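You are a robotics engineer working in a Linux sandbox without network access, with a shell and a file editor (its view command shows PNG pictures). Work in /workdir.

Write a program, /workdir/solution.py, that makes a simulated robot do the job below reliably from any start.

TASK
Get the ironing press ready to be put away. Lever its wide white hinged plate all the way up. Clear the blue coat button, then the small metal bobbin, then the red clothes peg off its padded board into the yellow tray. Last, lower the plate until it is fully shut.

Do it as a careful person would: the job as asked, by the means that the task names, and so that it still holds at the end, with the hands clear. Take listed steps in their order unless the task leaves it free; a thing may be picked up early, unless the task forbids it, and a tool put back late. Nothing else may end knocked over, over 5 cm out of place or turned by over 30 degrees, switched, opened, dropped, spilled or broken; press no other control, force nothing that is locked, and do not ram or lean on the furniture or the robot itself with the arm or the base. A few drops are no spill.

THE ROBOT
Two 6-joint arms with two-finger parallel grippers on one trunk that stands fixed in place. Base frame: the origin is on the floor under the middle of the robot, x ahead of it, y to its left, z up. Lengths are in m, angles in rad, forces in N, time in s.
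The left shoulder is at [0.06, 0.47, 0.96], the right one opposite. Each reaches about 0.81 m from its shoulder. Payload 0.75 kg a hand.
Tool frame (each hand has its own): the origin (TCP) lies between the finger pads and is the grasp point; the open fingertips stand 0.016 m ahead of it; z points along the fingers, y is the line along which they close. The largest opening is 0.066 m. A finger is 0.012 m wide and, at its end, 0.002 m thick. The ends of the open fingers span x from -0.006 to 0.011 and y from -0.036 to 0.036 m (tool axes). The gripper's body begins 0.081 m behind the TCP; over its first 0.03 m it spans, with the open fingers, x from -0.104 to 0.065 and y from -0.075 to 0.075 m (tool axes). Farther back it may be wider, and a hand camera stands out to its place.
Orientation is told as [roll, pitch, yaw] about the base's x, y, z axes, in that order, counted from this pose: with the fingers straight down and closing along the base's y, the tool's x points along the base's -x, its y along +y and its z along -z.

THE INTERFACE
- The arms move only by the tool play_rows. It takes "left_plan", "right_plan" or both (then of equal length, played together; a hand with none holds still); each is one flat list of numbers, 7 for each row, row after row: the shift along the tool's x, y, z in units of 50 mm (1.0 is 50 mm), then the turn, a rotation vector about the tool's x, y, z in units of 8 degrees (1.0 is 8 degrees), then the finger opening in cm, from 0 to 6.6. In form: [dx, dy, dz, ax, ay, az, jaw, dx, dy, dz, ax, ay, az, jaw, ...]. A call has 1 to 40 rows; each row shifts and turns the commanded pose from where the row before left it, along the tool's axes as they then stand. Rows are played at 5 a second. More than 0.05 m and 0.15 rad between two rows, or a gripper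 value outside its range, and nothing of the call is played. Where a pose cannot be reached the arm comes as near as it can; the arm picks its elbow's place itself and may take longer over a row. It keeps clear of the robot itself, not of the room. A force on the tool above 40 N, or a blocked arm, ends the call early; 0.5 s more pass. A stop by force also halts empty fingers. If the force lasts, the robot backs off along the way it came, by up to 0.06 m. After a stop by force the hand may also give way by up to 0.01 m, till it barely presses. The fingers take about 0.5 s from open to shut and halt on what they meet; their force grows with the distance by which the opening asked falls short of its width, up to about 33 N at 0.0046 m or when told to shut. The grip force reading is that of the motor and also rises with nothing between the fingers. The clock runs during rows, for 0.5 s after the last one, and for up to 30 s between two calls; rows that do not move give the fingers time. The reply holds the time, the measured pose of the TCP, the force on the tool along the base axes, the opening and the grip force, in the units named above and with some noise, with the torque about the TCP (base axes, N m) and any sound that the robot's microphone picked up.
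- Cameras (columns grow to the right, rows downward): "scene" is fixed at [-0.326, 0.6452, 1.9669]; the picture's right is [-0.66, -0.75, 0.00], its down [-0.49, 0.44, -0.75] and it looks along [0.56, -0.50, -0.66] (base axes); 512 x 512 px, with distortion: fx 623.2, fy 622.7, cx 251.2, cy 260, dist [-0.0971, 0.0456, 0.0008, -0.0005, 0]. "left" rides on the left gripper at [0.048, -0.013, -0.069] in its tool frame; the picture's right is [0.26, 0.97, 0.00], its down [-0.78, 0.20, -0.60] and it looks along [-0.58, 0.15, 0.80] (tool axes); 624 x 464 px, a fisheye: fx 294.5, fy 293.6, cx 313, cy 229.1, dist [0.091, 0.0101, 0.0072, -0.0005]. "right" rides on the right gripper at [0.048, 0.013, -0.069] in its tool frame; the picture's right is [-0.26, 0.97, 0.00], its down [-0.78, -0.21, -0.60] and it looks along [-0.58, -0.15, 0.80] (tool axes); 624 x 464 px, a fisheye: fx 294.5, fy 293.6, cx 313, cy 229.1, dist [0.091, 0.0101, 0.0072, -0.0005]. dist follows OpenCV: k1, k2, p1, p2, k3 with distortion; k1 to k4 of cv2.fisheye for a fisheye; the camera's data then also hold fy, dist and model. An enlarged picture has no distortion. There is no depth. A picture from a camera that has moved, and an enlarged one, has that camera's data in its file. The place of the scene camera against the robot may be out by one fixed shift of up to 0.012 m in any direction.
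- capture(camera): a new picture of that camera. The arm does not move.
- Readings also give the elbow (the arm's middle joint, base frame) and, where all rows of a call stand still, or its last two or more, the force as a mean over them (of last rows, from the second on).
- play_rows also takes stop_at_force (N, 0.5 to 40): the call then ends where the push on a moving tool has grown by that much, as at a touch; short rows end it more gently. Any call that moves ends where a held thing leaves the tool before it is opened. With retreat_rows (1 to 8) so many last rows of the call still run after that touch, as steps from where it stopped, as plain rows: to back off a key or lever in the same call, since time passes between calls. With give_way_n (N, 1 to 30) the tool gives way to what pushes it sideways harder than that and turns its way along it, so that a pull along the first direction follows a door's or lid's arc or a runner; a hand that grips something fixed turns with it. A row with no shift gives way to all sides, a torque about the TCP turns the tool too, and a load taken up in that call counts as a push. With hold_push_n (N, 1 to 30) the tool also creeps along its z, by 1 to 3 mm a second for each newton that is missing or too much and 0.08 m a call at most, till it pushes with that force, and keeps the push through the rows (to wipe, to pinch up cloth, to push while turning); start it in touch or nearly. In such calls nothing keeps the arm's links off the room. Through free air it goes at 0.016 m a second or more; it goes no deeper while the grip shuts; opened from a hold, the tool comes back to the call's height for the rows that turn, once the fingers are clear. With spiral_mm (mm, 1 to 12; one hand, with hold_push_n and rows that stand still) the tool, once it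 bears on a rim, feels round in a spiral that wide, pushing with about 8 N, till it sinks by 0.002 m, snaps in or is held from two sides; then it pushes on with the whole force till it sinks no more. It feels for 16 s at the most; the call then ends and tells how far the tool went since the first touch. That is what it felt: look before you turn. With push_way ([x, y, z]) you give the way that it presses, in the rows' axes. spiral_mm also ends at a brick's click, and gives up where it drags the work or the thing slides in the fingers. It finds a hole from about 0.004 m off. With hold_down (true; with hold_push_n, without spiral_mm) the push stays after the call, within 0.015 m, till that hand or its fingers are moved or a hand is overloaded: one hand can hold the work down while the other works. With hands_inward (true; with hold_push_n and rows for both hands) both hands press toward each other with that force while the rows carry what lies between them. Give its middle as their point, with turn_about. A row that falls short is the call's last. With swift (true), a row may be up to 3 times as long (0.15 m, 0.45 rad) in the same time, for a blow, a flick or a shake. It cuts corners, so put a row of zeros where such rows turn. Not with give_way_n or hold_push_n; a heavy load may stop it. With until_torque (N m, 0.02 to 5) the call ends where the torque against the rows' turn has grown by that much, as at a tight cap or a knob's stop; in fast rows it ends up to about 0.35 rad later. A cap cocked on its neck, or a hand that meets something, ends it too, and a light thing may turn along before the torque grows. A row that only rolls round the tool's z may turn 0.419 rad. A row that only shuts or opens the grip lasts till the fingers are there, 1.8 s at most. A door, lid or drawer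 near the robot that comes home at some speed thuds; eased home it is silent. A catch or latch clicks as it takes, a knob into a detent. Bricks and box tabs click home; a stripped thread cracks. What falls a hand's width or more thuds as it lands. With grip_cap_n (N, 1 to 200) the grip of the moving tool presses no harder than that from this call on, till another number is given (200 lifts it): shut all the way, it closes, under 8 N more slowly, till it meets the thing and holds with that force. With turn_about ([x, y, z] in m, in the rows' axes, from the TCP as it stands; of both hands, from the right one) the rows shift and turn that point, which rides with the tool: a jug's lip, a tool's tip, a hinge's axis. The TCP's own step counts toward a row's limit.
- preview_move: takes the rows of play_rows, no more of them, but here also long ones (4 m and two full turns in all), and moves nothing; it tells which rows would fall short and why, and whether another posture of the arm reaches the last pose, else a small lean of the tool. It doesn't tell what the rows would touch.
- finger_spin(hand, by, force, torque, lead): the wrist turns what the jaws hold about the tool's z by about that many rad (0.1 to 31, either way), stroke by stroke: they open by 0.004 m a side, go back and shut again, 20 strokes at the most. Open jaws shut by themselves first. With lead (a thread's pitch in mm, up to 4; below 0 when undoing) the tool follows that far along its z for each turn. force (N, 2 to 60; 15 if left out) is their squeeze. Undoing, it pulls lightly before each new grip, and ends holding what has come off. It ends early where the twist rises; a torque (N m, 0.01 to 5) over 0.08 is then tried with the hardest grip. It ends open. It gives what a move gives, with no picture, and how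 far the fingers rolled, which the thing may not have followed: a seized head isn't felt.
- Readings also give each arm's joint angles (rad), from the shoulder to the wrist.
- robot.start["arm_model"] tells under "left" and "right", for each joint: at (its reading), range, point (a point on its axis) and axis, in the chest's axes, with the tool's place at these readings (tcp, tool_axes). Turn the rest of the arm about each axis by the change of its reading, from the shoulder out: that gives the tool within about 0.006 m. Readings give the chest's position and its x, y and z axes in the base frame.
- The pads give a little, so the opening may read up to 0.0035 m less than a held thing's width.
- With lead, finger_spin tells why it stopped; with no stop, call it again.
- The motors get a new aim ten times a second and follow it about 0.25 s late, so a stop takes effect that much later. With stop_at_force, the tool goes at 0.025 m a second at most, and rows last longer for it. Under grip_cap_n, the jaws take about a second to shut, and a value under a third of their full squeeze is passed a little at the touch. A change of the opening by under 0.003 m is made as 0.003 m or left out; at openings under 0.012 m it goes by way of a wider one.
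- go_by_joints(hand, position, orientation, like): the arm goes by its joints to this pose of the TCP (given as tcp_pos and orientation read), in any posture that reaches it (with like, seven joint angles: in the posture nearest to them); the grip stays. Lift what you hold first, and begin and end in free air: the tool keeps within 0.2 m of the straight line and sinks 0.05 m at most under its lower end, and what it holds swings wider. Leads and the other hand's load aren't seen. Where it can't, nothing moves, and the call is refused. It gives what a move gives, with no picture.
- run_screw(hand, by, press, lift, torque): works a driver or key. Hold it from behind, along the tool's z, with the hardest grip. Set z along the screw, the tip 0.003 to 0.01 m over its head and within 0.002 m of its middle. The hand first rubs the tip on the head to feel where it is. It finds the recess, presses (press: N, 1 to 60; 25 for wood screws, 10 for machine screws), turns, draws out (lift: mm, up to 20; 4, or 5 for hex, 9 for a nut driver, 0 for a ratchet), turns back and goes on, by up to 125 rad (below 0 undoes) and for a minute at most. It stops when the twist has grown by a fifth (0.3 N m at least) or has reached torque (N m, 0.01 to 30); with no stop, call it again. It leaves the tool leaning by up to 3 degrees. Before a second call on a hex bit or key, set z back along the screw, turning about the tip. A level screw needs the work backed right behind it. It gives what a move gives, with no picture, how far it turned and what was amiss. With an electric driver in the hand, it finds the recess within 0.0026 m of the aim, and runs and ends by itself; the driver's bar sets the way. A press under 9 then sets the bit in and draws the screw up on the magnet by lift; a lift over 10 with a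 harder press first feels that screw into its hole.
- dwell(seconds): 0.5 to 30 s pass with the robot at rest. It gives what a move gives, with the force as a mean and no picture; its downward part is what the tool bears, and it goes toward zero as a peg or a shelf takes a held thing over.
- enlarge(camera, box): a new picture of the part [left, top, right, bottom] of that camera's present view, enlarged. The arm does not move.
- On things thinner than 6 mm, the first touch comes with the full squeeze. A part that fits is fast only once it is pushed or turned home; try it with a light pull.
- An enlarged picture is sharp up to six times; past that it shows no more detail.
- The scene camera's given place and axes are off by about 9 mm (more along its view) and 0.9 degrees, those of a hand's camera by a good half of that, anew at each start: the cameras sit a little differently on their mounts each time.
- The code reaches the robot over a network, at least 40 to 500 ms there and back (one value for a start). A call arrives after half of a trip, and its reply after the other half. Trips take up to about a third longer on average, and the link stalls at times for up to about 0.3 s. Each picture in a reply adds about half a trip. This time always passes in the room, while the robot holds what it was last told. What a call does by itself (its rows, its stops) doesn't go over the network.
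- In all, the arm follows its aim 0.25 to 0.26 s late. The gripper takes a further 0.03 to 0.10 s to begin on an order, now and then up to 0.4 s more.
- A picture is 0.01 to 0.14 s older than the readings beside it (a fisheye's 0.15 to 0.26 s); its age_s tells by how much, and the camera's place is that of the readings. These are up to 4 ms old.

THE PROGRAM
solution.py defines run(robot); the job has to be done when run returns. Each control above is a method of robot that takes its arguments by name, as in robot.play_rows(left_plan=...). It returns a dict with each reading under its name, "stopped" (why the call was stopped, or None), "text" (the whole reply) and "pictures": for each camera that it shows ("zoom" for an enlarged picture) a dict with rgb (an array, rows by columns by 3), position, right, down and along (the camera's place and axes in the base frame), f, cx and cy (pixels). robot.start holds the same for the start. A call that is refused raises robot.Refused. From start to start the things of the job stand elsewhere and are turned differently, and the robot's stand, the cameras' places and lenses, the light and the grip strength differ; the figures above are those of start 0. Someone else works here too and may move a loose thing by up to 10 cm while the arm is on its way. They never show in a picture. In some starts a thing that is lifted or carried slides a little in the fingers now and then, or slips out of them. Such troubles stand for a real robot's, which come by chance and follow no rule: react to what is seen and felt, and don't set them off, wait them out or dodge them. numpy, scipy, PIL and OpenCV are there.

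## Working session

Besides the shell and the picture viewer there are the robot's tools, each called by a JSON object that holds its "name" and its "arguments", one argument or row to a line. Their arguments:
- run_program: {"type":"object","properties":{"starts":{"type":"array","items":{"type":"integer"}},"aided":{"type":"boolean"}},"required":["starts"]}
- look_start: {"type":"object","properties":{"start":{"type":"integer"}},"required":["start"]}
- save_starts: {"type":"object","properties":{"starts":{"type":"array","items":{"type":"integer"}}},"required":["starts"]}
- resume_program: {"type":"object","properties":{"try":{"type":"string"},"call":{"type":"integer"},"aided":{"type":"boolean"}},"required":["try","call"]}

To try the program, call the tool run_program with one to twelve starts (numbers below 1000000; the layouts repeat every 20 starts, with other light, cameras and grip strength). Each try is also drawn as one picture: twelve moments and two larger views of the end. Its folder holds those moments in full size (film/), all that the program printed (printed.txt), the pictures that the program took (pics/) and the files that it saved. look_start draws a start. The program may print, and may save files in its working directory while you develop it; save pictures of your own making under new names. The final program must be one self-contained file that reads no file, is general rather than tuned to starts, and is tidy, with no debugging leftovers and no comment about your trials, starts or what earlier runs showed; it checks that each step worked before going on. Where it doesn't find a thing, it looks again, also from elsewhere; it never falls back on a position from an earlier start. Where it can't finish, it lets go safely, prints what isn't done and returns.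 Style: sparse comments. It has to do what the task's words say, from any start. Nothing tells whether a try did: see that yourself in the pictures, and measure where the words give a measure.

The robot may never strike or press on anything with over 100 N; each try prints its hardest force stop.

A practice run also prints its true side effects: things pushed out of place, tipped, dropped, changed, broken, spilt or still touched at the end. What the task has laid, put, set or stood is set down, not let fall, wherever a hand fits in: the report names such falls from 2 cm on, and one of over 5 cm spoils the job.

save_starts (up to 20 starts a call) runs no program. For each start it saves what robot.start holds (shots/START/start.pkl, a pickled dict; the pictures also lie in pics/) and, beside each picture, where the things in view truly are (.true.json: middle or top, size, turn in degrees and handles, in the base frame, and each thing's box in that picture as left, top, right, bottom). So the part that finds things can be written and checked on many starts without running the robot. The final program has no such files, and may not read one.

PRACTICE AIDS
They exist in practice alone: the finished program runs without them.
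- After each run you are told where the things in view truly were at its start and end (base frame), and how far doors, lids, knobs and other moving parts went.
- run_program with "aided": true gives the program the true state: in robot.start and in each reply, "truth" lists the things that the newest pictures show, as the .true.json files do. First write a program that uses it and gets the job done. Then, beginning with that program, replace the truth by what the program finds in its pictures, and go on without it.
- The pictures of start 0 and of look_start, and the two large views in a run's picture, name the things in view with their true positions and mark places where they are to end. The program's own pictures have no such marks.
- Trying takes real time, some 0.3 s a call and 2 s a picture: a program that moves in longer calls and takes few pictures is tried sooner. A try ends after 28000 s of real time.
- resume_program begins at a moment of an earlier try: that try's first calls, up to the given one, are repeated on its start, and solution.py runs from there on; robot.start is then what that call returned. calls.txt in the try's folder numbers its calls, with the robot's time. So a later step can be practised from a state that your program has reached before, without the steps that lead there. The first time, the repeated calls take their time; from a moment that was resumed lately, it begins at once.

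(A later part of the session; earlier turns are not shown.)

{"name": "run_program", "arguments": {
  "starts": [66,67,68,69,70,71,72,73,74,75,76,77],
  "aided": false
}}

```text
start 66: the program ran to its end; ended at 272 s after 151 calls; force stops 0; side effects: none; picture: runs/038_start66/film.png
truly, at the start (base frame, m): ironing press plate middle [0.59, -0.09, 0.998], turned to 25.0 degrees (shut 0.0, open 60.0); coat button middle [0.52, -0.07, 0.887], turned 90.0 degrees; battery tray middle [0.369, 0.109, 0.811], turned -91.0 degrees; empty bobbin middle [0.51, 0.01, 0.891], turned 90.0 degrees; clothes peg middle [0.495, 0.1, 0.89], turned 90.0 degrees; sewing machine stitch dial middle [0.548, 0.48, 1.0], turned to 0.0 degrees (shut 0.0, open 180.0); red thread spool middle [0.64, 0.48, 1.106], turned 90.0 degrees; sewing machine handwheel middle [0.62, 0.418, 1.02], turned to 0.0 degrees (shut 0.0, open 360.0); sewing machine run switch middle [0.547, 0.48, 0.905], turned to -0.0 degrees (shut 0.0, open 50.0); bobbin winder spindle middle [0.63, 0.6, 1.083], turned to 0.0 degrees (shut 0.0, open 360.0); sewing machine winder switch middle [0.62, 0.66, 1.093], turned to -0.0 degrees (shut 0.0, open 50.0); sewing machine middle [0.595, 0.66, 0.97], turned -90.0 degrees
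truly, at the end (base frame, m): ironing press plate middle [0.586, -0.09, 0.921], turned to -0.0 degrees (shut 0.0, open 60.0); coat button middle [0.387, 0.075, 0.806], turned 86.0 degrees; battery tray middle [0.37, 0.106, 0.811], turned -91.0 degrees; empty bobbin middle [0.386, 0.131, 0.81], turned 130.0 degrees; clothes peg middle [0.359, 0.111, 0.809], turned 85.0 degrees
truly, parts that move: ironing press plate turns from 0 (shut) to 60 (open) degrees: 25 at the start, -0 to 60 on the way, -0 at the end; sewing machine stitch dial turns from 0 (shut) to 180 (open) degrees: 0 at the start, 0 to 0 on the way, 0 at the end; sewing machine handwheel turns from 0 (shut) to 360 (open) degrees: 0 at the start, 0 to 0 on the way, 0 at the end; sewing machine run switch turns from 0 (shut) to 50 (open) degrees: -0 at the start, -0 to -0 on the way, -0 at the end; bobbin winder spindle turns from 0 (shut) to 360 (open) degrees: 0 at the start, 0 to 0 on the way, 0 at the end; sewing machine winder switch turns from 0 (shut) to 50 (open) degrees: -0 at the start, -0 to -0 on the way, -0 at the end; ironing press heating shoe turns from -2 (shut) to 2 (open) degrees: 0.7 at the start, 0 to 1.2 on the way, 0 at the end; ironing press heat dial turns from 0 (shut) to 180 (open) degrees: 0 at the start, 0 to 0 on the way, 0 at the end
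Done: the button, the bobbin and the peg are in the tray, and the press is shut.

start 67: the program ran to its end; ended at 310 s after 161 calls; force stops 0; side effects: none; picture: runs/038_start67/film.png
truly, at the start (base frame, m): ironing press plate middle [0.54, 0.01, 0.998], turned to 25.0 degrees (shut 0.0, open 60.0); coat button middle [0.47, 0.03, 0.887], turned 90.0 degrees; battery tray middle [0.318, 0.179, 0.811], turned 91.0 degrees; empty bobbin middle [0.46, 0.11, 0.891], turned 90.0 degrees; clothes peg middle [0.445, 0.2, 0.89], turned 90.0 degrees; sewing machine stitch dial middle [0.498, 0.58, 1.0], turned to 0.0 degrees (shut 0.0, open 180.0); sewing machine handwheel middle [0.57, 0.518, 1.02], turned to 0.0 degrees (shut 0.0, open 360.0); red thread spool middle [0.59, 0.58, 1.106], turned 90.0 degrees; sewing machine run switch middle [0.497, 0.58, 0.905], turned to -0.0 degrees (shut 0.0, open 50.0); bobbin winder spindle middle [0.58, 0.7, 1.083], turned to 0.0 degrees (shut 0.0, open 360.0); sewing machine middle [0.545, 0.76, 0.97], turned -90.0 degrees
truly, at the end (base frame, m): ironing press plate middle [0.536, 0.01, 0.921], turned to -0.0 degrees (shut 0.0, open 60.0); coat button middle [0.341, 0.15, 0.806], turned 89.0 degrees; battery tray middle [0.319, 0.182, 0.811], turned 91.0 degrees; empty bobbin middle [0.341, 0.209, 0.81], turned 130.0 degrees; clothes peg middle [0.312, 0.182, 0.809], turned 89.0 degrees; ironing press heat dial middle [0.427, 0.14, 0.834], turned to 0.0 degrees (shut 0.0, open 180.0)
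truly, parts that move: ironing press plate turns from 0 (shut) to 60 (open) degrees: 25 at the start, 0 to 60 on the way, -0 at the end; sewing machine stitch dial turns from 0 (shut) to 180 (open) degrees: 0 at the start, 0 to 0 on the way, 0 at the end; sewing machine handwheel turns from 0 (shut) to 360 (open) degrees: 0 at the start, 0 to 0 on the way, 0 at the end; sewing machine run switch turns from 0 (shut) to 50 (open) degrees: -0 at the start, -0 to -0 on the way, -0 at the end; bobbin winder spindle turns from 0 (shut) to 360 (open) degrees: 0 at the start, 0 to 0 on the way, 0 at the end; ironing press heating shoe turns from -2 (shut) to 2 (open) degrees: 0.7 at the start, 0 to 1.2 on the way, 0 at the end; ironing press heat dial turns from 0 (shut) to 180 (open) degrees: 0 at the start, 0 to 0 on the way, 0 at the end; right sewing drawer slides from 0 (shut) to 320 (open) mm: 0 at the start, 0 to 0 on the way, 0 at the end
Done: the button, the bobbin and the peg are in the tray, and the press is shut.

start 68: the program ran to its end; ended at 330 s after 183 calls; force stops 0; side effects: none; picture: runs/038_start68/film.png
truly, at the start (base frame, m): ironing press plate middle [0.59, -0.04, 0.998], turned to 25.0 degrees (shut 0.0, open 60.0); coat button middle [0.52, -0.02, 0.887], turned 90.0 degrees; battery tray middle [0.376, 0.127, 0.811], turned 91.0 degrees; empty bobbin middle [0.51, 0.06, 0.891], turned 90.0 degrees; clothes peg middle [0.495, 0.15, 0.89], turned 90.0 degrees; sewing machine stitch dial middle [0.548, 0.53, 1.0], turned to 0.0 degrees (shut 0.0, open 180.0); sewing machine handwheel middle [0.62, 0.468, 1.02], turned to 0.0 degrees (shut 0.0, open 360.0); red thread spool middle [0.64, 0.53, 1.106],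 turned 90.0 degrees; sewing machine run switch middle [0.547, 0.53, 0.905], turned to -0.0 degrees (shut 0.0, open 50.0); bobbin winder spindle middle [0.63, 0.65, 1.083], turned to 0.0 degrees (shut 0.0, open 360.0); sewing machine winder switch middle [0.62, 0.71, 1.093], turned to -0.0 degrees (shut 0.0, open 50.0); sewing machine middle [0.595, 0.71, 0.97], turned -90.0 degrees
truly, at the end (base frame, m): ironing press plate middle [0.586, -0.04, 0.921], turned to -0.0 degrees (shut 0.0, open 60.0); coat button middle [0.401, 0.127, 0.806], turned 119.0 degrees; battery tray middle [0.374, 0.132, 0.811], turned 91.0 degrees; empty bobbin middle [0.38, 0.1, 0.81], turned 81.0 degrees; clothes peg middle [0.369, 0.142, 0.809], turned 74.0 degrees
truly, parts that move: ironing press plate turns from 0 (shut) to 60 (open) degrees: 25 at the start, -0 to 60 on the way, -0 at the end; sewing machine stitch dial turns from 0 (shut) to 180 (open) degrees: 0 at the start, 0 to 0 on the way, 0 at the end; sewing machine handwheel turns from 0 (shut) to 360 (open) degrees: 0 at the start, 0 to 0 on the way, 0 at the end; sewing machine run switch turns from 0 (shut) to 50 (open) degrees: -0 at the start, -0 to -0 on the way, -0 at the end; bobbin winder spindle turns from 0 (shut) to 360 (open) degrees: 0 at the start, 0 to 0 on the way, 0 at the end; sewing machine winder switch turns from 0 (shut) to 50 (open) degrees: -0 at the start, -0 to -0 on the way, -0 at the end; ironing press heat dial turns from 0 (shut) to 180 (open) degrees: 0 at the start, 0 to 0 on the way, 0 at the end; ironing press heating shoe turns from -2 (shut) to 2 (open) degrees: 0.7 at the start, 0 to 1.2 on the way, 0 at the end
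Done: the button, the bobbin and the peg are in the tray, and the press is shut.

start 69: the program ran to its end; ended at 252 s after 154 calls; force stops 0; side effects: none; picture: runs/038_start69/film.png
truly, at the start (base frame, m): ironing press plate middle [0.59, -0.04, 0.998], turned to 25.0 degrees (shut 0.0, open 60.0); coat button middle [0.52, -0.02, 0.887], turned 90.0 degrees; battery tray middle [0.371, 0.161, 0.811], turned -88.0 degrees; empty bobbin middle [0.51, 0.06, 0.891], turned 90.0 degrees; clothes peg middle [0.495, 0.15, 0.89], turned 90.0 degrees; sewing machine stitch dial middle [0.548, 0.53, 1.0], turned to 0.0 degrees (shut 0.0, open 180.0); sewing machine handwheel middle [0.62, 0.468, 1.02], turned to 0.0 degrees (shut 0.0, open 360.0); red thread spool middle [0.64, 0.53, 1.106], turned 90.0 degrees; sewing machine run switch middle [0.547, 0.53, 0.905], turned to -0.0 degrees (shut 0.0, open 50.0); bobbin winder spindle middle [0.63, 0.65, 1.083], turned to 0.0 degrees (shut 0.0, open 360.0); sewing machine winder switch middle [0.62, 0.71, 1.093], turned to -0.0 degrees (shut 0.0, open 50.0); sewing machine middle [0.595, 0.71, 0.97], turned -90.0 degrees
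truly, at the end (base frame, m): ironing press plate middle [0.586, -0.04, 0.921], turned to -0.0 degrees (shut 0.0, open 60.0); coat button middle [0.395, 0.135, 0.806], turned 89.0 degrees; battery tray middle [0.373, 0.165, 0.811], turned -87.0 degrees; empty bobbin middle [0.395, 0.191, 0.81], turned 119.0 degrees; clothes peg middle [0.378, 0.168, 0.809], turned -180.0 degrees
truly, parts that move: ironing press plate turns from 0 (shut) to 60 (open) degrees: 25 at the start, -0 to 60 on the way, -0 at the end; sewing machine stitch dial turns from 0 (shut) to 180 (open) degrees: 0 at the start, 0 to 0 on the way, 0 at the end; sewing machine handwheel turns from 0 (shut) to 360 (open) degrees: 0 at the start, 0 to 0 on the way, 0 at the end; sewing machine run switch turns from 0 (shut) to 50 (open) degrees: -0 at the start, -0 to -0 on the way, -0 at the end; bobbin winder spindle turns from 0 (shut) to 360 (open) degrees: 0 at the start, 0 to 0 on the way, 0 at the end; sewing machine winder switch turns from 0 (shut) to 50 (open) degrees: -0 at the start, -0 to -0 on the way, -0 at the end; ironing press heat dial turns from 0 (shut) to 180 (open) degrees: 0 at the start, 0 to 0 on the way, 0 at the end; ironing press heating shoe turns from -2 (shut) to 2 (open) degrees: 0.7 at the start, 0 to 1.2 on the way, 0 at the end
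Done: the button, the bobbin and the peg are in the tray, and the press is shut.

start 70: the program ran to its end; ended at 296 s after 173 calls; force stops 0; side effects: none; picture: runs/038_start70/film.png
truly, at the start (base frame, m): ironing press plate middle [0.59, 0.01, 0.998], turned to 25.0 degrees (shut 0.0, open 60.0); coat button middle [0.52, 0.03, 0.887], turned 90.0 degrees; battery tray middle [0.39, 0.21, 0.811], turned 90.0 degrees; empty bobbin middle [0.51, 0.11, 0.891], turned 90.0 degrees; clothes peg middle [0.495, 0.2, 0.89], turned 90.0 degrees; sewing machine stitch dial middle [0.548, 0.58, 1.0], turned to 0.0 degrees (shut 0.0, open 180.0); sewing machine handwheel middle [0.62, 0.518, 1.02], turned to 0.0 degrees (shut 0.0, open 360.0); red thread spool middle [0.64, 0.58, 1.106], turned 90.0 degrees; sewing machine run switch middle [0.547, 0.58, 0.905], turned to -0.0 degrees (shut 0.0, open 50.0); bobbin winder spindle middle [0.63, 0.7, 1.083], turned to 0.0 degrees (shut 0.0, open 360.0)
truly, at the end (base frame, m): ironing press plate middle [0.586, 0.01, 0.921], turned to -0.0 degrees (shut 0.0, open 60.0); coat button middle [0.411, 0.238, 0.806], turned 126.0 degrees; battery tray middle [0.39, 0.209, 0.811], turned 90.0 degrees; empty bobbin middle [0.412, 0.188, 0.81], turned 117.0 degrees; clothes peg middle [0.392, 0.216, 0.809], turned -174.0 degrees
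truly, parts that move: ironing press plate turns from 0 (shut) to 60 (open) degrees: 25 at the start, -0 to 60 on the way, -0 at the end; sewing machine stitch dial turns from 0 (shut) to 180 (open) degrees: 0 at the start, 0 to 0 on the way, 0 at the end; sewing machine handwheel turns from 0 (shut) to 360 (open) degrees: 0 at the start, 0 to 0 on the way, 0 at the end; sewing machine run switch turns from 0 (shut) to 50 (open) degrees: -0 at the start, -0 to -0 on the way, -0 at the end; bobbin winder spindle turns from 0 (shut) to 360 (open) degrees: 0 at the start, 0 to 0 on the way, 0 at the end; ironing press heating shoe turns from -2 (shut) to 2 (open) degrees: 0.7 at the start, -0 to 1.6 on the way, -0 at the end; right sewing drawer slides from 0 (shut) to 320 (open) mm: 0 at the start, 0 to 0 on the way, 0 at the end; ironing press heat dial turns from 0 (shut) to 180 (open) degrees: 0 at the start, 0 to 0 on the way, 0 at the end
Done: the button, the bobbin and the peg are in the tray, and the press is shut.

start 71: the program ran to its end; ended at 296 s after 152 calls; force stops 0; side effects: none; picture: runs/038_start71/film.png
truly, at the start (base frame, m): ironing press plate middle [0.54, -0.09, 0.998], turned to 25.0 degrees (shut 0.0, open 60.0); coat button middle [0.47, -0.07, 0.887], turned 90.0 degrees; battery tray middle [0.34, 0.11, 0.811], turned 90.0 degrees; empty bobbin middle [0.46, 0.01, 0.891], turned 90.0 degrees; clothes peg middle [0.445, 0.1, 0.89], turned 90.0 degrees; sewing machine stitch dial middle [0.498, 0.48, 1.0], turned to 0.0 degrees (shut 0.0, open 180.0); red thread spool middle [0.59, 0.48, 1.106], turned 90.0 degrees; sewing machine handwheel middle [0.57, 0.418, 1.02], turned to 0.0 degrees (shut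 0.0, open 360.0); bobbin winder spindle middle [0.58, 0.6, 1.083], turned to 0.0 degrees (shut 0.0, open 360.0); sewing machine run switch middle [0.497, 0.48, 0.905], turned to -0.0 degrees (shut 0.0, open 50.0); sewing machine winder switch middle [0.57, 0.66, 1.093], turned to -0.0 degrees (shut 0.0, open 50.0); sewing machine middle [0.545, 0.66, 0.97], turned -90.0 degrees
truly, at the end (base frame, m): ironing press plate middle [0.536, -0.09, 0.921], turned to -0.0 degrees (shut 0.0, open 60.0); coat button middle [0.366, 0.088, 0.806], turned 117.0 degrees; battery tray middle [0.343, 0.118, 0.811], turned 90.0 degrees; empty bobbin middle [0.364, 0.143, 0.81], turned 135.0 degrees; clothes peg middle [0.346, 0.117, 0.809], turned 178.0 degrees; sewing machine stitch dial middle [0.498, 0.48, 1.0], turned to 0.0 degrees (shut 0.0, open 180.0); sewing machine handwheel middle [0.57, 0.418, 1.02], turned to 0.0 degrees (shut 0.0, open 360.0)
truly, parts that move: ironing press plate turns from 0 (shut) to 60 (open) degrees: 25 at the start, -0 to 60 on the way, -0 at the end; sewing machine stitch dial turns from 0 (shut) to 180 (open) degrees: 0 at the start, 0 to 0 on the way, 0 at the end; sewing machine handwheel turns from 0 (shut) to 360 (open) degrees: 0 at the start, 0 to 0 on the way, 0 at the end; bobbin winder spindle turns from 0 (shut) to 360 (open) degrees: 0 at the start, 0 to 0 on the way, 0 at the end; sewing machine run switch turns from 0 (shut) to 50 (open) degrees: -0 at the start, -0 to -0 on the way, -0 at the end; sewing machine winder switch turns from 0 (shut) to 50 (open) degrees: -0 at the start, -0 to -0 on the way, -0 at the end; ironing press heat dial turns from 0 (shut) to 180 (open) degrees: 0 at the start, 0 to 0 on the way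, 0 at the end; ironing press heating shoe turns from -2 (shut) to 2 (open) degrees: 0.7 at the start, 0 to 1.2 on the way, 0 at the end
Done: the button, the bobbin and the peg are in the tray, and the press is shut.

start 72: the program ran to its end; ended at 309 s after 196 calls; force stops 0; side effects: none; picture: runs/038_start72/film.png
truly, at the start (base frame, m): ironing press plate middle [0.54, 0.01, 0.998], turned to 25.0 degrees (shut 0.0, open 60.0); coat button middle [0.47, 0.03, 0.887], turned 90.0 degrees; battery tray middle [0.34, 0.21, 0.811], turned 90.0 degrees; empty bobbin middle [0.46, 0.11, 0.891], turned 90.0 degrees; clothes peg middle [0.445, 0.2, 0.89], turned 90.0 degrees; sewing machine stitch dial middle [0.498, 0.58, 1.0], turned to 0.0 degrees (shut 0.0, open 180.0); sewing machine handwheel middle [0.57, 0.518, 1.02], turned to 0.0 degrees (shut 0.0, open 360.0); red thread spool middle [0.59, 0.58, 1.106], turned 90.0 degrees; sewing machine run switch middle [0.497, 0.58, 0.905], turned to -0.0 degrees (shut 0.0, open 50.0); bobbin winder spindle middle [0.58, 0.7, 1.083], turned to 0.0 degrees (shut 0.0, open 360.0); sewing machine middle [0.545, 0.76, 0.97], turned -90.0 degrees
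truly, at the end (base frame, m): ironing press plate middle [0.536, 0.01, 0.921], turned to -0.0 degrees (shut 0.0, open 60.0); coat button middle [0.368, 0.187, 0.806], turned 121.0 degrees; battery tray middle [0.341, 0.213, 0.811], turned 90.0 degrees; empty bobbin middle [0.36, 0.233, 0.81], turned 116.0 degrees; clothes peg middle [0.334, 0.203, 0.809], turned 108.0 degrees; ironing press heat dial middle [0.427, 0.14, 0.834], turned to 0.0 degrees (shut 0.0, open 180.0)
truly, parts that move: ironing press plate turns from 0 (shut) to 60 (open) degrees: 25 at the start, 0 to 60 on the way, -0 at the end; sewing machine stitch dial turns from 0 (shut) to 180 (open) degrees: 0 at the start, 0 to 0 on the way, 0 at the end; sewing machine handwheel turns from 0 (shut) to 360 (open) degrees: 0 at the start, 0 to 0 on the way, 0 at the end; sewing machine run switch turns from 0 (shut) to 50 (open) degrees: -0 at the start, -0 to -0 on the way, -0 at the end; bobbin winder spindle turns from 0 (shut) to 360 (open) degrees: 0 at the start, 0 to 0 on the way, 0 at the end; ironing press heating shoe turns from -2 (shut) to 2 (open) degrees: 0.7 at the start, 0 to 1.2 on the way, 0 at the end; ironing press heat dial turns from 0 (shut) to 180 (open) degrees: 0 at the start, 0 to 0 on the way, 0 at the end; right sewing drawer slides from 0 (shut) to 320 (open) mm: 0 at the start, 0 to 0 on the way, 0 at the end
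The blue coat button slipped out of the fingers.
Done: the button, the bobbin and the peg are in the tray, and the press is shut.

start 73: the program ran to its end; ended at 355 s after 197 calls; force stops 3, the hardest at 40 N; side effects: none; picture: runs/038_start73/film.png
truly, at the start (base frame, m): ironing press plate middle [0.54, -0.04, 0.998], turned to 25.0 degrees (shut 0.0, open 60.0); coat button middle [0.47, -0.02, 0.887], turned 90.0 degrees; battery tray middle [0.34, 0.16, 0.811], turned 90.0 degrees; empty bobbin middle [0.46, 0.06, 0.891], turned 90.0 degrees; clothes peg middle [0.445, 0.15, 0.89], turned 90.0 degrees; sewing machine stitch dial middle [0.498, 0.53, 1.0], turned to 0.0 degrees (shut 0.0, open 180.0); red thread spool middle [0.59, 0.53, 1.106], turned 90.0 degrees; sewing machine handwheel middle [0.57, 0.468, 1.02], turned to 0.0 degrees (shut 0.0, open 360.0); sewing machine run switch middle [0.497, 0.53, 0.905], turned to -0.0 degrees (shut 0.0, open 50.0); bobbin winder spindle middle [0.58, 0.65, 1.083], turned to 0.0 degrees (shut 0.0, open 360.0); sewing machine middle [0.545, 0.71, 0.97], turned -90.0 degrees
truly, at the end (base frame, m): ironing press plate middle [0.598, -0.04, 1.086], turned to 60.0 degrees (shut 0.0, open 60.0); coat button middle [0.362, 0.141, 0.806], turned 105.0 degrees; battery tray middle [0.342, 0.167, 0.811], turned 90.0 degrees; empty bobbin middle [0.36, 0.192, 0.81], turned 141.0 degrees; clothes peg middle [0.326, 0.17, 0.809], turned 100.0 degrees; ironing press heating shoe middle [0.57, -0.04, 1.076], turned to 1.2 degrees (shut -2.0, open 2.0); sewing machine handwheel middle [0.57, 0.468, 1.02], turned to 0.0 degrees (shut 0.0, open 360.0); sewing machine stitch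 dial middle [0.498, 0.53, 1.0], turned to 0.0 degrees (shut 0.0, open 180.0)
truly, parts that move: ironing press plate turns from 0 (shut) to 60 (open) degrees: 25 at the start, 23.2 to 60 on the way, 60 at the end; sewing machine stitch dial turns from 0 (shut) to 180 (open) degrees: 0 at the start, 0 to 0 on the way, 0 at the end; sewing machine handwheel turns from 0 (shut) to 360 (open) degrees: 0 at the start, 0 to 0 on the way, 0 at the end; sewing machine run switch turns from 0 (shut) to 50 (open) degrees: -0 at the start, -0 to -0 on the way, -0 at the end; bobbin winder spindle turns from 0 (shut) to 360 (open) degrees: 0 at the start, 0 to 0 on the way, 0 at the end; ironing press heating shoe turns from -2 (shut) to 2 (open) degrees: 0.7 at the start, 0.5 to 1.3 on the way, 1.2 at the end; right sewing drawer slides from 0 (shut) to 320 (open) mm: 0 at the start, 0 to 0 on the way, 0 at the end; ironing press heat dial turns from 0 (shut) to 180 (open) degrees: 0 at the start, 0 to 0 on the way, 0 at the end
The blue coat button slipped out of the fingers.
Stopped because the plate would not shut fully. Not done: shut the plate.

start 74: the program ran to its end; ended at 249 s after 156 calls; force stops 0; side effects: none; picture: runs/038_start74/film.png
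truly, at the start (base frame, m): ironing press plate middle [0.54, -0.09, 0.998], turned to 25.0 degrees (shut 0.0, open 60.0); coat button middle [0.47, -0.07, 0.887], turned 90.0 degrees; battery tray middle [0.34, 0.11, 0.811], turned 90.0 degrees; empty bobbin middle [0.46, 0.01, 0.891], turned 90.0 degrees; clothes peg middle [0.445, 0.1, 0.89], turned 90.0 degrees; sewing machine stitch dial middle [0.498, 0.48, 1.0], turned to 0.0 degrees (shut 0.0, open 180.0); red thread spool middle [0.59, 0.48, 1.106], turned 90.0 degrees; sewing machine handwheel middle [0.57, 0.418, 1.02], turned to 0.0 degrees (shut 0.0, open 360.0); bobbin winder spindle middle [0.58, 0.6, 1.083], turned to 0.0 degrees (shut 0.0, open 360.0); sewing machine run switch middle [0.497, 0.48, 0.905], turned to -0.0 degrees (shut 0.0, open 50.0); sewing machine winder switch middle [0.57, 0.66, 1.093], turned to -0.0 degrees (shut 0.0, open 50.0); sewing machine middle [0.545, 0.66, 0.97], turned -90.0 degrees
truly, at the end (base frame, m): ironing press plate middle [0.536, -0.09, 0.921], turned to -0.0 degrees (shut 0.0, open 60.0); coat button middle [0.361, 0.095, 0.806], turned 115.0 degrees; battery tray middle [0.343, 0.121, 0.811], turned 90.0 degrees; empty bobbin middle [0.363, 0.149, 0.81], turned 136.0 degrees; clothes peg middle [0.347, 0.121, 0.809], turned 176.0 degrees; sewing machine stitch dial middle [0.498, 0.48, 1.0], turned to 0.0 degrees (shut 0.0, open 180.0); sewing machine handwheel middle [0.57, 0.418, 1.02], turned to 0.0 degrees (shut 0.0, open 360.0); ironing press heating shoe middle [0.53, -0.09, 0.892], turned to 0.0 degrees (shut -2.0, open 2.0)
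truly, parts that move: ironing press plate turns from 0 (shut) to 60 (open) degrees: 25 at the start, -0 to 60 on the way, -0 at the end; sewing machine stitch dial turns from 0 (shut) to 180 (open) degrees: 0 at the start, 0 to 0 on the way, 0 at the end; sewing machine handwheel turns from 0 (shut) to 360 (open) degrees: 0 at the start, 0 to 0 on the way, 0 at the end; bobbin winder spindle turns from 0 (shut) to 360 (open) degrees: 0 at the start, 0 to 0 on the way, 0 at the end; sewing machine run switch turns from 0 (shut) to 50 (open) degrees: -0 at the start, -0 to -0 on the way, -0 at the end; sewing machine winder switch turns from 0 (shut) to 50 (open) degrees: -0 at the start, -0 to -0 on the way, -0 at the end; ironing press heating shoe turns from -2 (shut) to 2 (open) degrees: 0.7 at the start, 0 to 1.2 on the way, 0 at the end; right sewing drawer slides from 0 (shut) to 320 (open) mm: 0 at the start, 0 to 0 on the way, 0 at the end
Done: the button, the bobbin and the peg are in the tray, and the press is shut.

start 75: the program ran to its end; ended at 234 s after 137 calls; force stops 0; side effects: none; picture: runs/038_start75/film.png
truly, at the start (base frame, m): ironing press plate middle [0.54, 0.01, 0.998], turned to 25.0 degrees (shut 0.0, open 60.0); coat button middle [0.47, 0.03, 0.887], turned 90.0 degrees; battery tray middle [0.34, 0.21, 0.811], turned 90.0 degrees; empty bobbin middle [0.46, 0.11, 0.891], turned 90.0 degrees; clothes peg middle [0.445, 0.2, 0.89], turned 90.0 degrees; sewing machine stitch dial middle [0.498, 0.58, 1.0], turned to 0.0 degrees (shut 0.0, open 180.0); sewing machine handwheel middle [0.57, 0.518, 1.02], turned to 0.0 degrees (shut 0.0, open 360.0); red thread spool middle [0.59, 0.58, 1.106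], turned 90.0 degrees; sewing machine run switch middle [0.497, 0.58, 0.905], turned to -0.0 degrees (shut 0.0, open 50.0); bobbin winder spindle middle [0.58, 0.7, 1.083], turned to 0.0 degrees (shut 0.0, open 360.0); sewing machine winder switch middle [0.57, 0.76, 1.093], turned to -0.0 degrees (shut 0.0, open 50.0); sewing machine middle [0.545, 0.76, 0.97], turned -90.0 degrees
truly, at the end (base frame, m): ironing press plate middle [0.536, 0.01, 0.921], turned to -0.0 degrees (shut 0.0, open 60.0); coat button middle [0.368, 0.242, 0.806], turned 134.0 degrees; battery tray middle [0.341, 0.215, 0.811], turned 90.0 degrees; empty bobbin middle [0.362, 0.191, 0.81], turned 125.0 degrees; clothes peg middle [0.349, 0.216, 0.809], turned -177.0 degrees; ironing press heat dial middle [0.427, 0.14, 0.834], turned to 0.0 degrees (shut 0.0, open 180.0)
truly, parts that move: ironing press plate turns from 0 (shut) to 60 (open) degrees: 25 at the start, -0 to 60 on the way, -0 at the end; sewing machine stitch dial turns from 0 (shut) to 180 (open) degrees: 0 at the start, 0 to 0 on the way, 0 at the end; sewing machine handwheel turns from 0 (shut) to 360 (open) degrees: 0 at the start, 0 to 0 on the way, 0 at the end; sewing machine run switch turns from 0 (shut) to 50 (open) degrees: -0 at the start, -0 to -0 on the way, -0 at the end; bobbin winder spindle turns from 0 (shut) to 360 (open) degrees: 0 at the start, 0 to 0 on the way, 0 at the end; sewing machine winder switch turns from 0 (shut) to 50 (open) degrees: -0 at the start, -0 to -0 on the way, -0 at the end; ironing press heating shoe turns from -2 (shut) to 2 (open) degrees: 0.7 at the start, 0 to 1.2 on the way, 0 at the end; ironing press heat dial turns from 0 (shut) to 180 (open) degrees: 0 at the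 start, 0 to 0 on the way, 0 at the end
Done: the button, the bobbin and the peg are in the tray, and the press is shut.

start 76: the program ran to its end; ended at 323 s after 195 calls; force stops 0; side effects: none; picture: runs/038_start76/film.png
truly, at the start (base frame, m): ironing press plate middle [0.54, -0.04, 0.998], turned to 25.0 degrees (shut 0.0, open 60.0); coat button middle [0.47, -0.02, 0.887], turned 90.0 degrees; battery tray middle [0.34, 0.16, 0.811], turned 90.0 degrees; empty bobbin middle [0.46, 0.06, 0.891], turned 90.0 degrees; clothes peg middle [0.445, 0.15, 0.89], turned 90.0 degrees; sewing machine stitch dial middle [0.498, 0.53, 1.0], turned to 0.0 degrees (shut 0.0, open 180.0); red thread spool middle [0.59, 0.53, 1.106], turned 90.0 degrees; sewing machine handwheel middle [0.57, 0.468, 1.02], turned to 0.0 degrees (shut 0.0, open 360.0); sewing machine run switch middle [0.497, 0.53, 0.905], turned to -0.0 degrees (shut 0.0, open 50.0); bobbin winder spindle middle [0.58, 0.65, 1.083], turned to 0.0 degrees (shut 0.0, open 360.0); sewing machine middle [0.545, 0.71, 0.97], turned -90.0 degrees
truly, at the end (base frame, m): ironing press plate middle [0.536, -0.04, 0.921], turned to -0.0 degrees (shut 0.0, open 60.0); coat button middle [0.356, 0.142, 0.806], turned 121.0 degrees; battery tray middle [0.344, 0.165, 0.811], turned 90.0 degrees; empty bobbin middle [0.356, 0.184, 0.81], turned 130.0 degrees; clothes peg middle [0.349, 0.169, 0.811], turned 152.0 degrees; ironing press heat dial middle [0.427, 0.09, 0.834], turned to 0.0 degrees (shut 0.0, open 180.0)
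truly, parts that move: ironing press plate turns from 0 (shut) to 60 (open) degrees: 25 at the start, -0 to 60 on the way, -0 at the end; sewing machine stitch dial turns from 0 (shut) to 180 (open) degrees: 0 at the start, 0 to 0 on the way, 0 at the end; sewing machine handwheel turns from 0 (shut) to 360 (open) degrees: 0 at the start, 0 to 0 on the way, 0 at the end; sewing machine run switch turns from 0 (shut) to 50 (open) degrees: -0 at the start, -0 to -0 on the way, -0 at the end; bobbin winder spindle turns from 0 (shut) to 360 (open) degrees: 0 at the start, 0 to 0 on the way, 0 at the end; ironing press heat dial turns from 0 (shut) to 180 (open) degrees: 0 at the start, 0 to 0 on the way, 0 at the end; ironing press heating shoe turns from -2 (shut) to 2 (open) degrees: 0.7 at the start, 0 to 1.2 on the way, 0 at the end; right sewing drawer slides from 0 (shut) to 320 (open) mm: 0 at the start, 0 to 0 on the way, 0 at the end
Done: the button, the bobbin and the peg are in the tray, and the press is shut.

start 77: the program ran to its end; ended at 279 s after 158 calls; force stops 0; side effects: none; picture: runs/038_start77/film.png
truly, at the start (base frame, m): ironing press plate middle [0.54, -0.04, 0.998], turned to 25.0 degrees (shut 0.0, open 60.0); coat button middle [0.47, -0.02, 0.887], turned 90.0 degrees; battery tray middle [0.34, 0.16, 0.811], turned 90.0 degrees; empty bobbin middle [0.46, 0.06, 0.891], turned 90.0 degrees; clothes peg middle [0.445, 0.15, 0.89], turned 90.0 degrees; sewing machine stitch dial middle [0.498, 0.53, 1.0], turned to 0.0 degrees (shut 0.0, open 180.0); red thread spool middle [0.59, 0.53, 1.106], turned 90.0 degrees; sewing machine handwheel middle [0.57, 0.468, 1.02], turned to 0.0 degrees (shut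 0.0, open 360.0); sewing machine run switch middle [0.497, 0.53, 0.905], turned to -0.0 degrees (shut 0.0, open 50.0); bobbin winder spindle middle [0.58, 0.65, 1.083], turned to 0.0 degrees (shut 0.0, open 360.0); sewing machine winder switch middle [0.57, 0.71, 1.093], turned to -0.0 degrees (shut 0.0, open 50.0); sewing machine middle [0.545, 0.71, 0.97], turned -90.0 degrees
truly, at the end (base frame, m): ironing press plate middle [0.536, -0.04, 0.921], turned to -0.0 degrees (shut 0.0, open 60.0); coat button middle [0.357, 0.133, 0.806], turned 126.0 degrees; battery tray middle [0.335, 0.158, 0.811], turned 90.0 degrees; empty bobbin middle [0.357, 0.185, 0.81], turned 133.0 degrees; clothes peg middle [0.321, 0.159, 0.809], turned 102.0 degrees; ironing press heat dial middle [0.427, 0.09, 0.834], turned to 0.0 degrees (shut 0.0, open 180.0)
truly, parts that move: ironing press plate turns from 0 (shut) to 60 (open) degrees: 25 at the start, -0 to 60 on the way, -0 at the end; sewing machine stitch dial turns from 0 (shut) to 180 (open) degrees: 0 at the start, 0 to 0 on the way, 0 at the end; sewing machine handwheel turns from 0 (shut) to 360 (open) degrees: 0 at the start, 0 to 0 on the way, 0 at the end; sewing machine run switch turns from 0 (shut) to 50 (open) degrees: -0 at the start, -0 to -0 on the way, -0 at the end; bobbin winder spindle turns from 0 (shut) to 360 (open) degrees: 0 at the start, 0 to 0 on the way, 0 at the end; sewing machine winder switch turns from 0 (shut) to 50 (open) degrees: -0 at the start, -0 to -0 on the way, -0 at the end; ironing press heat dial turns from 0 (shut) to 180 (open) degrees: 0 at the start, 0 to 0 on the way, 0 at the end; ironing press heating shoe turns from -2 (shut) to 2 (open) degrees: 0.7 at the start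, 0 to 1.2 on the way, 0 at the end
Done: the button, the bobbin and the peg are in the tray, and the press is shut.
```

```bash
cd /workdir; sed -n 150,200p runs/038_start73/calls.txt | awk '{d=$2-p; p=$2; printf "%s:%s%.1f ", $1, ($4=="capture"?"C":""), d}'; echo; ls runs/038_start73/pics | tail -30 | tr '\n' ' '; cat dev/wrap.py | head -60; cat dev/build.sh
```

```text
150:259.8 151:1.3 152:2.2 153:4.9 154:C0.3 155:2.0 156:1.7 157:C0.3 158:1.1 159:1.5 160:1.8 161:2.7 162:2.6 163:C0.3 164:2.3 165:C0.2 166:2.2 167:C0.3 168:3.1 169:2.2 170:4.1 171:2.1 172:1.4 173:1.8 174:1.9 175:4.2 176:C0.2 177:4.6 178:2.7 179:1.4 180:1.9 181:1.7 182:3.0 183:2.0 184:1.4 185:1.6 186:2.1 187:1.8 188:1.9 189:4.4 190:C0.3 191:4.3 192:2.2 193:1.4 194:1.6 195:1.9 196:4.2 197:C0.3 
151_left.json 151_left.png 157_left.json 157_left.png 162_left.json 162_left.png 168_left.json 168_left.png 170_left.json 170_left.png 173_left.json 173_left.png 180_left.json 180_left.png 185_left.json 185_left.png 189_left.json 189_left.png 195_left.json 195_left.png 198_left.json 198_left.png 200_left.json 200_left.png 210_left.json 210_left.png 226_left.json 226_left.png 234_left.json 234_left.png 

import pickle, time
np.set_printoptions(precision=1, suppress=True, linewidth=220)
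class Log:
    def __init__(s, robot):
        s.r = robot; s.start = robot.start; s.Refused = robot.Refused; s.n = 0; s.truth = {}; s.save('start', {}, robot.start)
    def save(s, name, kw, rep):
        s.truth.update({t['name']: t for t in rep.get('truth', [])}); s.last = rep
        pickle.dump((name, kw, rep), open('rec%03d.pkl' % s.n, 'wb')); s.n += 1
    def __getattr__(s, name):
        def call(**kw):
            rep = getattr(s.r, name)(**kw); s.save(name, kw, rep)
            if rep.get('stopped') or 'out of reach' in rep['text']: print('  [%d] STOP'%(s.n-1), rep.get('stopped') or 'reach')
            return rep
        return call
import builtins, sys
_p = builtins.print
_f = open("log.txt", "w")
def print(*a, **k): _p(*a, **k, file=_f, flush=True)
if 'run' in globals():
    _run = run
    def run(robot): _run(Log(robot))
#!/bin/bash
# usage: build.sh [dev]  -> solution.py
cd /workdir
cat src/*.py > dev/sol.py
if [ "$1" = "dev" ]; then cat dev/sol.py dev/wrap.py > solution.py; else grep -v '#dbg$' dev/sol.py | cat -s > /tmp/s.py; grep -v '#dbg$' dev/sol.py > solution.py; fi
```

View /workdir/runs/038_start73/film.png

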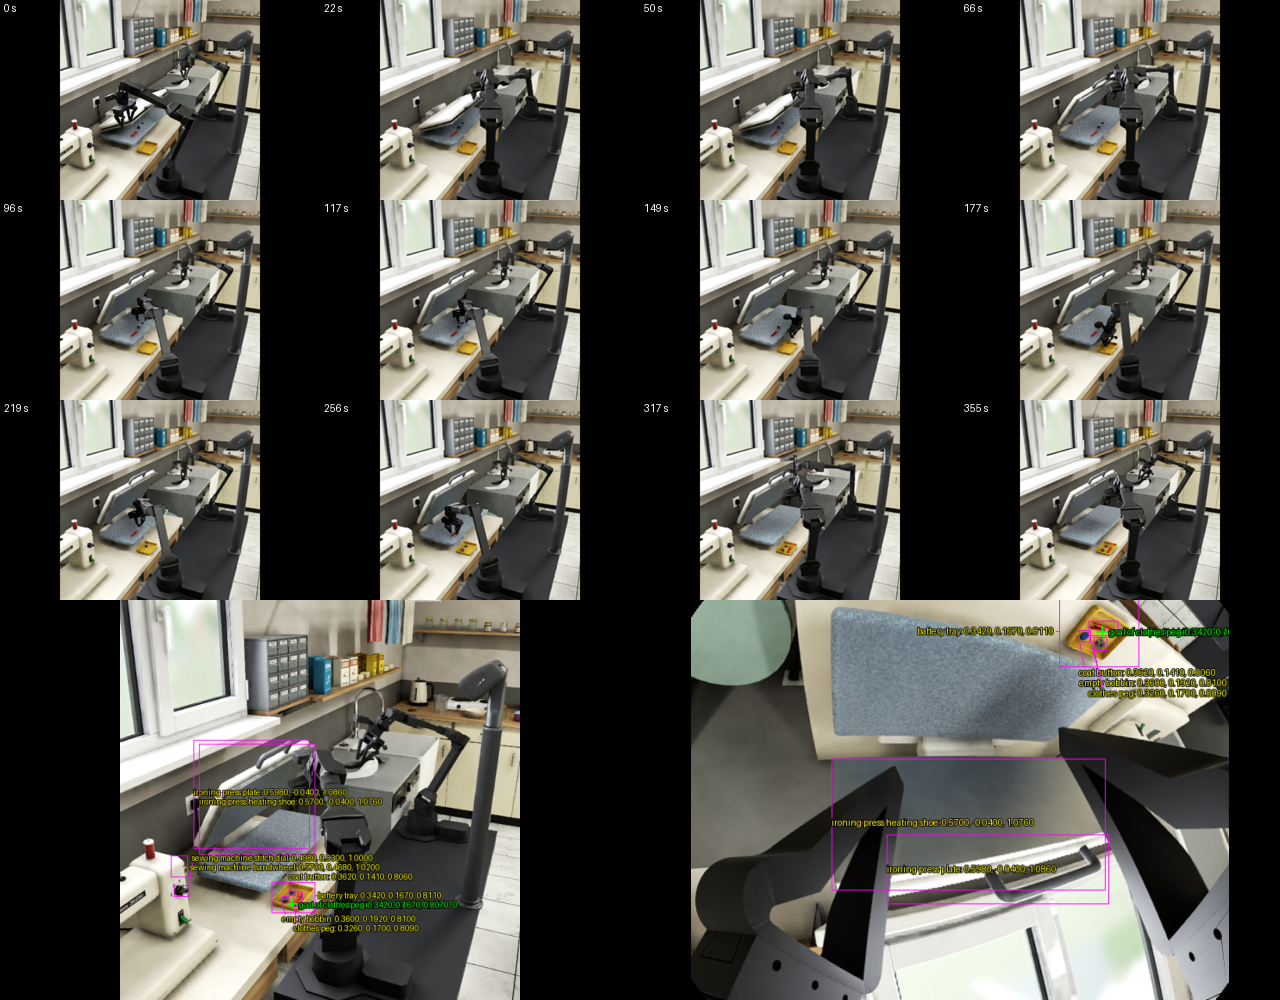

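```bash
cd /workdir && bash dev/build.sh dev; sed -n 1,60p runs/038_start73/calls.txt | awk '{d=$2-p; p=$2; printf "%s:%s%.1f ", $1, ($4=="capture"?"C":""), d}'
```

```text
1:2.9 2:C0.2 3:3.0 4:C0.3 5:7.9 6:C0.3 7:2.3 8:1.4 9:3.9 10:1.8 11:1.4 12:3.4 13:1.7 14:1.6 15:1.4 16:2.8 17:1.3 18:1.6 19:1.4 20:2.9 21:1.4 22:1.3 23:C0.3 24:2.0 25:1.7 26:1.8 27:1.9 28:1.7 29:1.8 30:1.8 31:1.8 32:1.7 33:1.8 34:1.8 35:C0.2 36:2.0 37:C0.3 38:2.0 39:C0.2 40:2.0 41:C0.2 42:2.0 43:C0.2 44:1.4 45:1.5 46:2.2 47:2.0 48:4.3 49:C0.3 50:2.4 51:2.1 52:C0.2 53:4.6 54:1.4 55:1.2 56:1.2 57:C0.2 58:1.8 59:1.2 60:1.1 
```

{"name": "run_program", "arguments": {
  "starts": [73],
  "aided": true
}}

```text
start 73: the program ran to its end; ended at 318 s after 177 calls; force stops 3, the hardest at 40 N; side effects: none; picture: runs/039_start73/film.png
truly, at the start (base frame, m): ironing press plate middle [0.54, -0.04, 0.998], turned to 25.0 degrees (shut 0.0, open 60.0); coat button middle [0.47, -0.02, 0.887], turned 90.0 degrees; battery tray middle [0.34, 0.16, 0.811], turned 90.0 degrees; empty bobbin middle [0.46, 0.06, 0.891], turned 90.0 degrees; clothes peg middle [0.445, 0.15, 0.89], turned 90.0 degrees; sewing machine stitch dial middle [0.498, 0.53, 1.0], turned to 0.0 degrees (shut 0.0, open 180.0); red thread spool middle [0.59, 0.53, 1.106], turned 90.0 degrees; sewing machine handwheel middle [0.57, 0.468, 1.02], turned to 0.0 degrees (shut 0.0, open 360.0); sewing machine run switch middle [0.497, 0.53, 0.905], turned to -0.0 degrees (shut 0.0, open 50.0); bobbin winder spindle middle [0.58, 0.65, 1.083], turned to 0.0 degrees (shut 0.0, open 360.0); sewing machine middle [0.545, 0.71, 0.97], turned -90.0 degrees
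truly, at the end (base frame, m): ironing press plate middle [0.598, -0.04, 1.086], turned to 60.0 degrees (shut 0.0, open 60.0); coat button middle [0.362, 0.138, 0.806], turned 134.0 degrees; battery tray middle [0.339, 0.157, 0.811], turned 90.0 degrees; empty bobbin middle [0.358, 0.186, 0.81], turned 135.0 degrees; clothes peg middle [0.323, 0.16, 0.809], turned 99.0 degrees; ironing press heating shoe middle [0.57, -0.04, 1.076], turned to 1.1 degrees (shut -2.0, open 2.0); sewing machine handwheel middle [0.57, 0.468, 1.02], turned to 0.0 degrees (shut 0.0, open 360.0); sewing machine stitch dial middle [0.498, 0.53, 1.0], turned to 0.0 degrees (shut 0.0, open 180.0)
truly, parts that move: ironing press plate turns from 0 (shut) to 60 (open) degrees: 25 at the start, 23.6 to 60 on the way, 60 at the end; sewing machine stitch dial turns from 0 (shut) to 180 (open) degrees: 0 at the start, 0 to 0 on the way, 0 at the end; sewing machine handwheel turns from 0 (shut) to 360 (open) degrees: 0 at the start, 0 to 0 on the way, 0 at the end; sewing machine run switch turns from 0 (shut) to 50 (open) degrees: -0 at the start, -0 to -0 on the way, -0 at the end; bobbin winder spindle turns from 0 (shut) to 360 (open) degrees: 0 at the start, 0 to 0 on the way, 0 at the end; ironing press heating shoe turns from -2 (shut) to 2 (open) degrees: 0.7 at the start, 0.5 to 1.3 on the way, 1.1 at the end; right sewing drawer slides from 0 (shut) to 320 (open) mm: 0 at the start, 0 to 0 on the way, 0 at the end; ironing press heat dial turns from 0 (shut) to 180 (open) degrees: 0 at the start, 0 to 0 on the way, 0 at the end
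```

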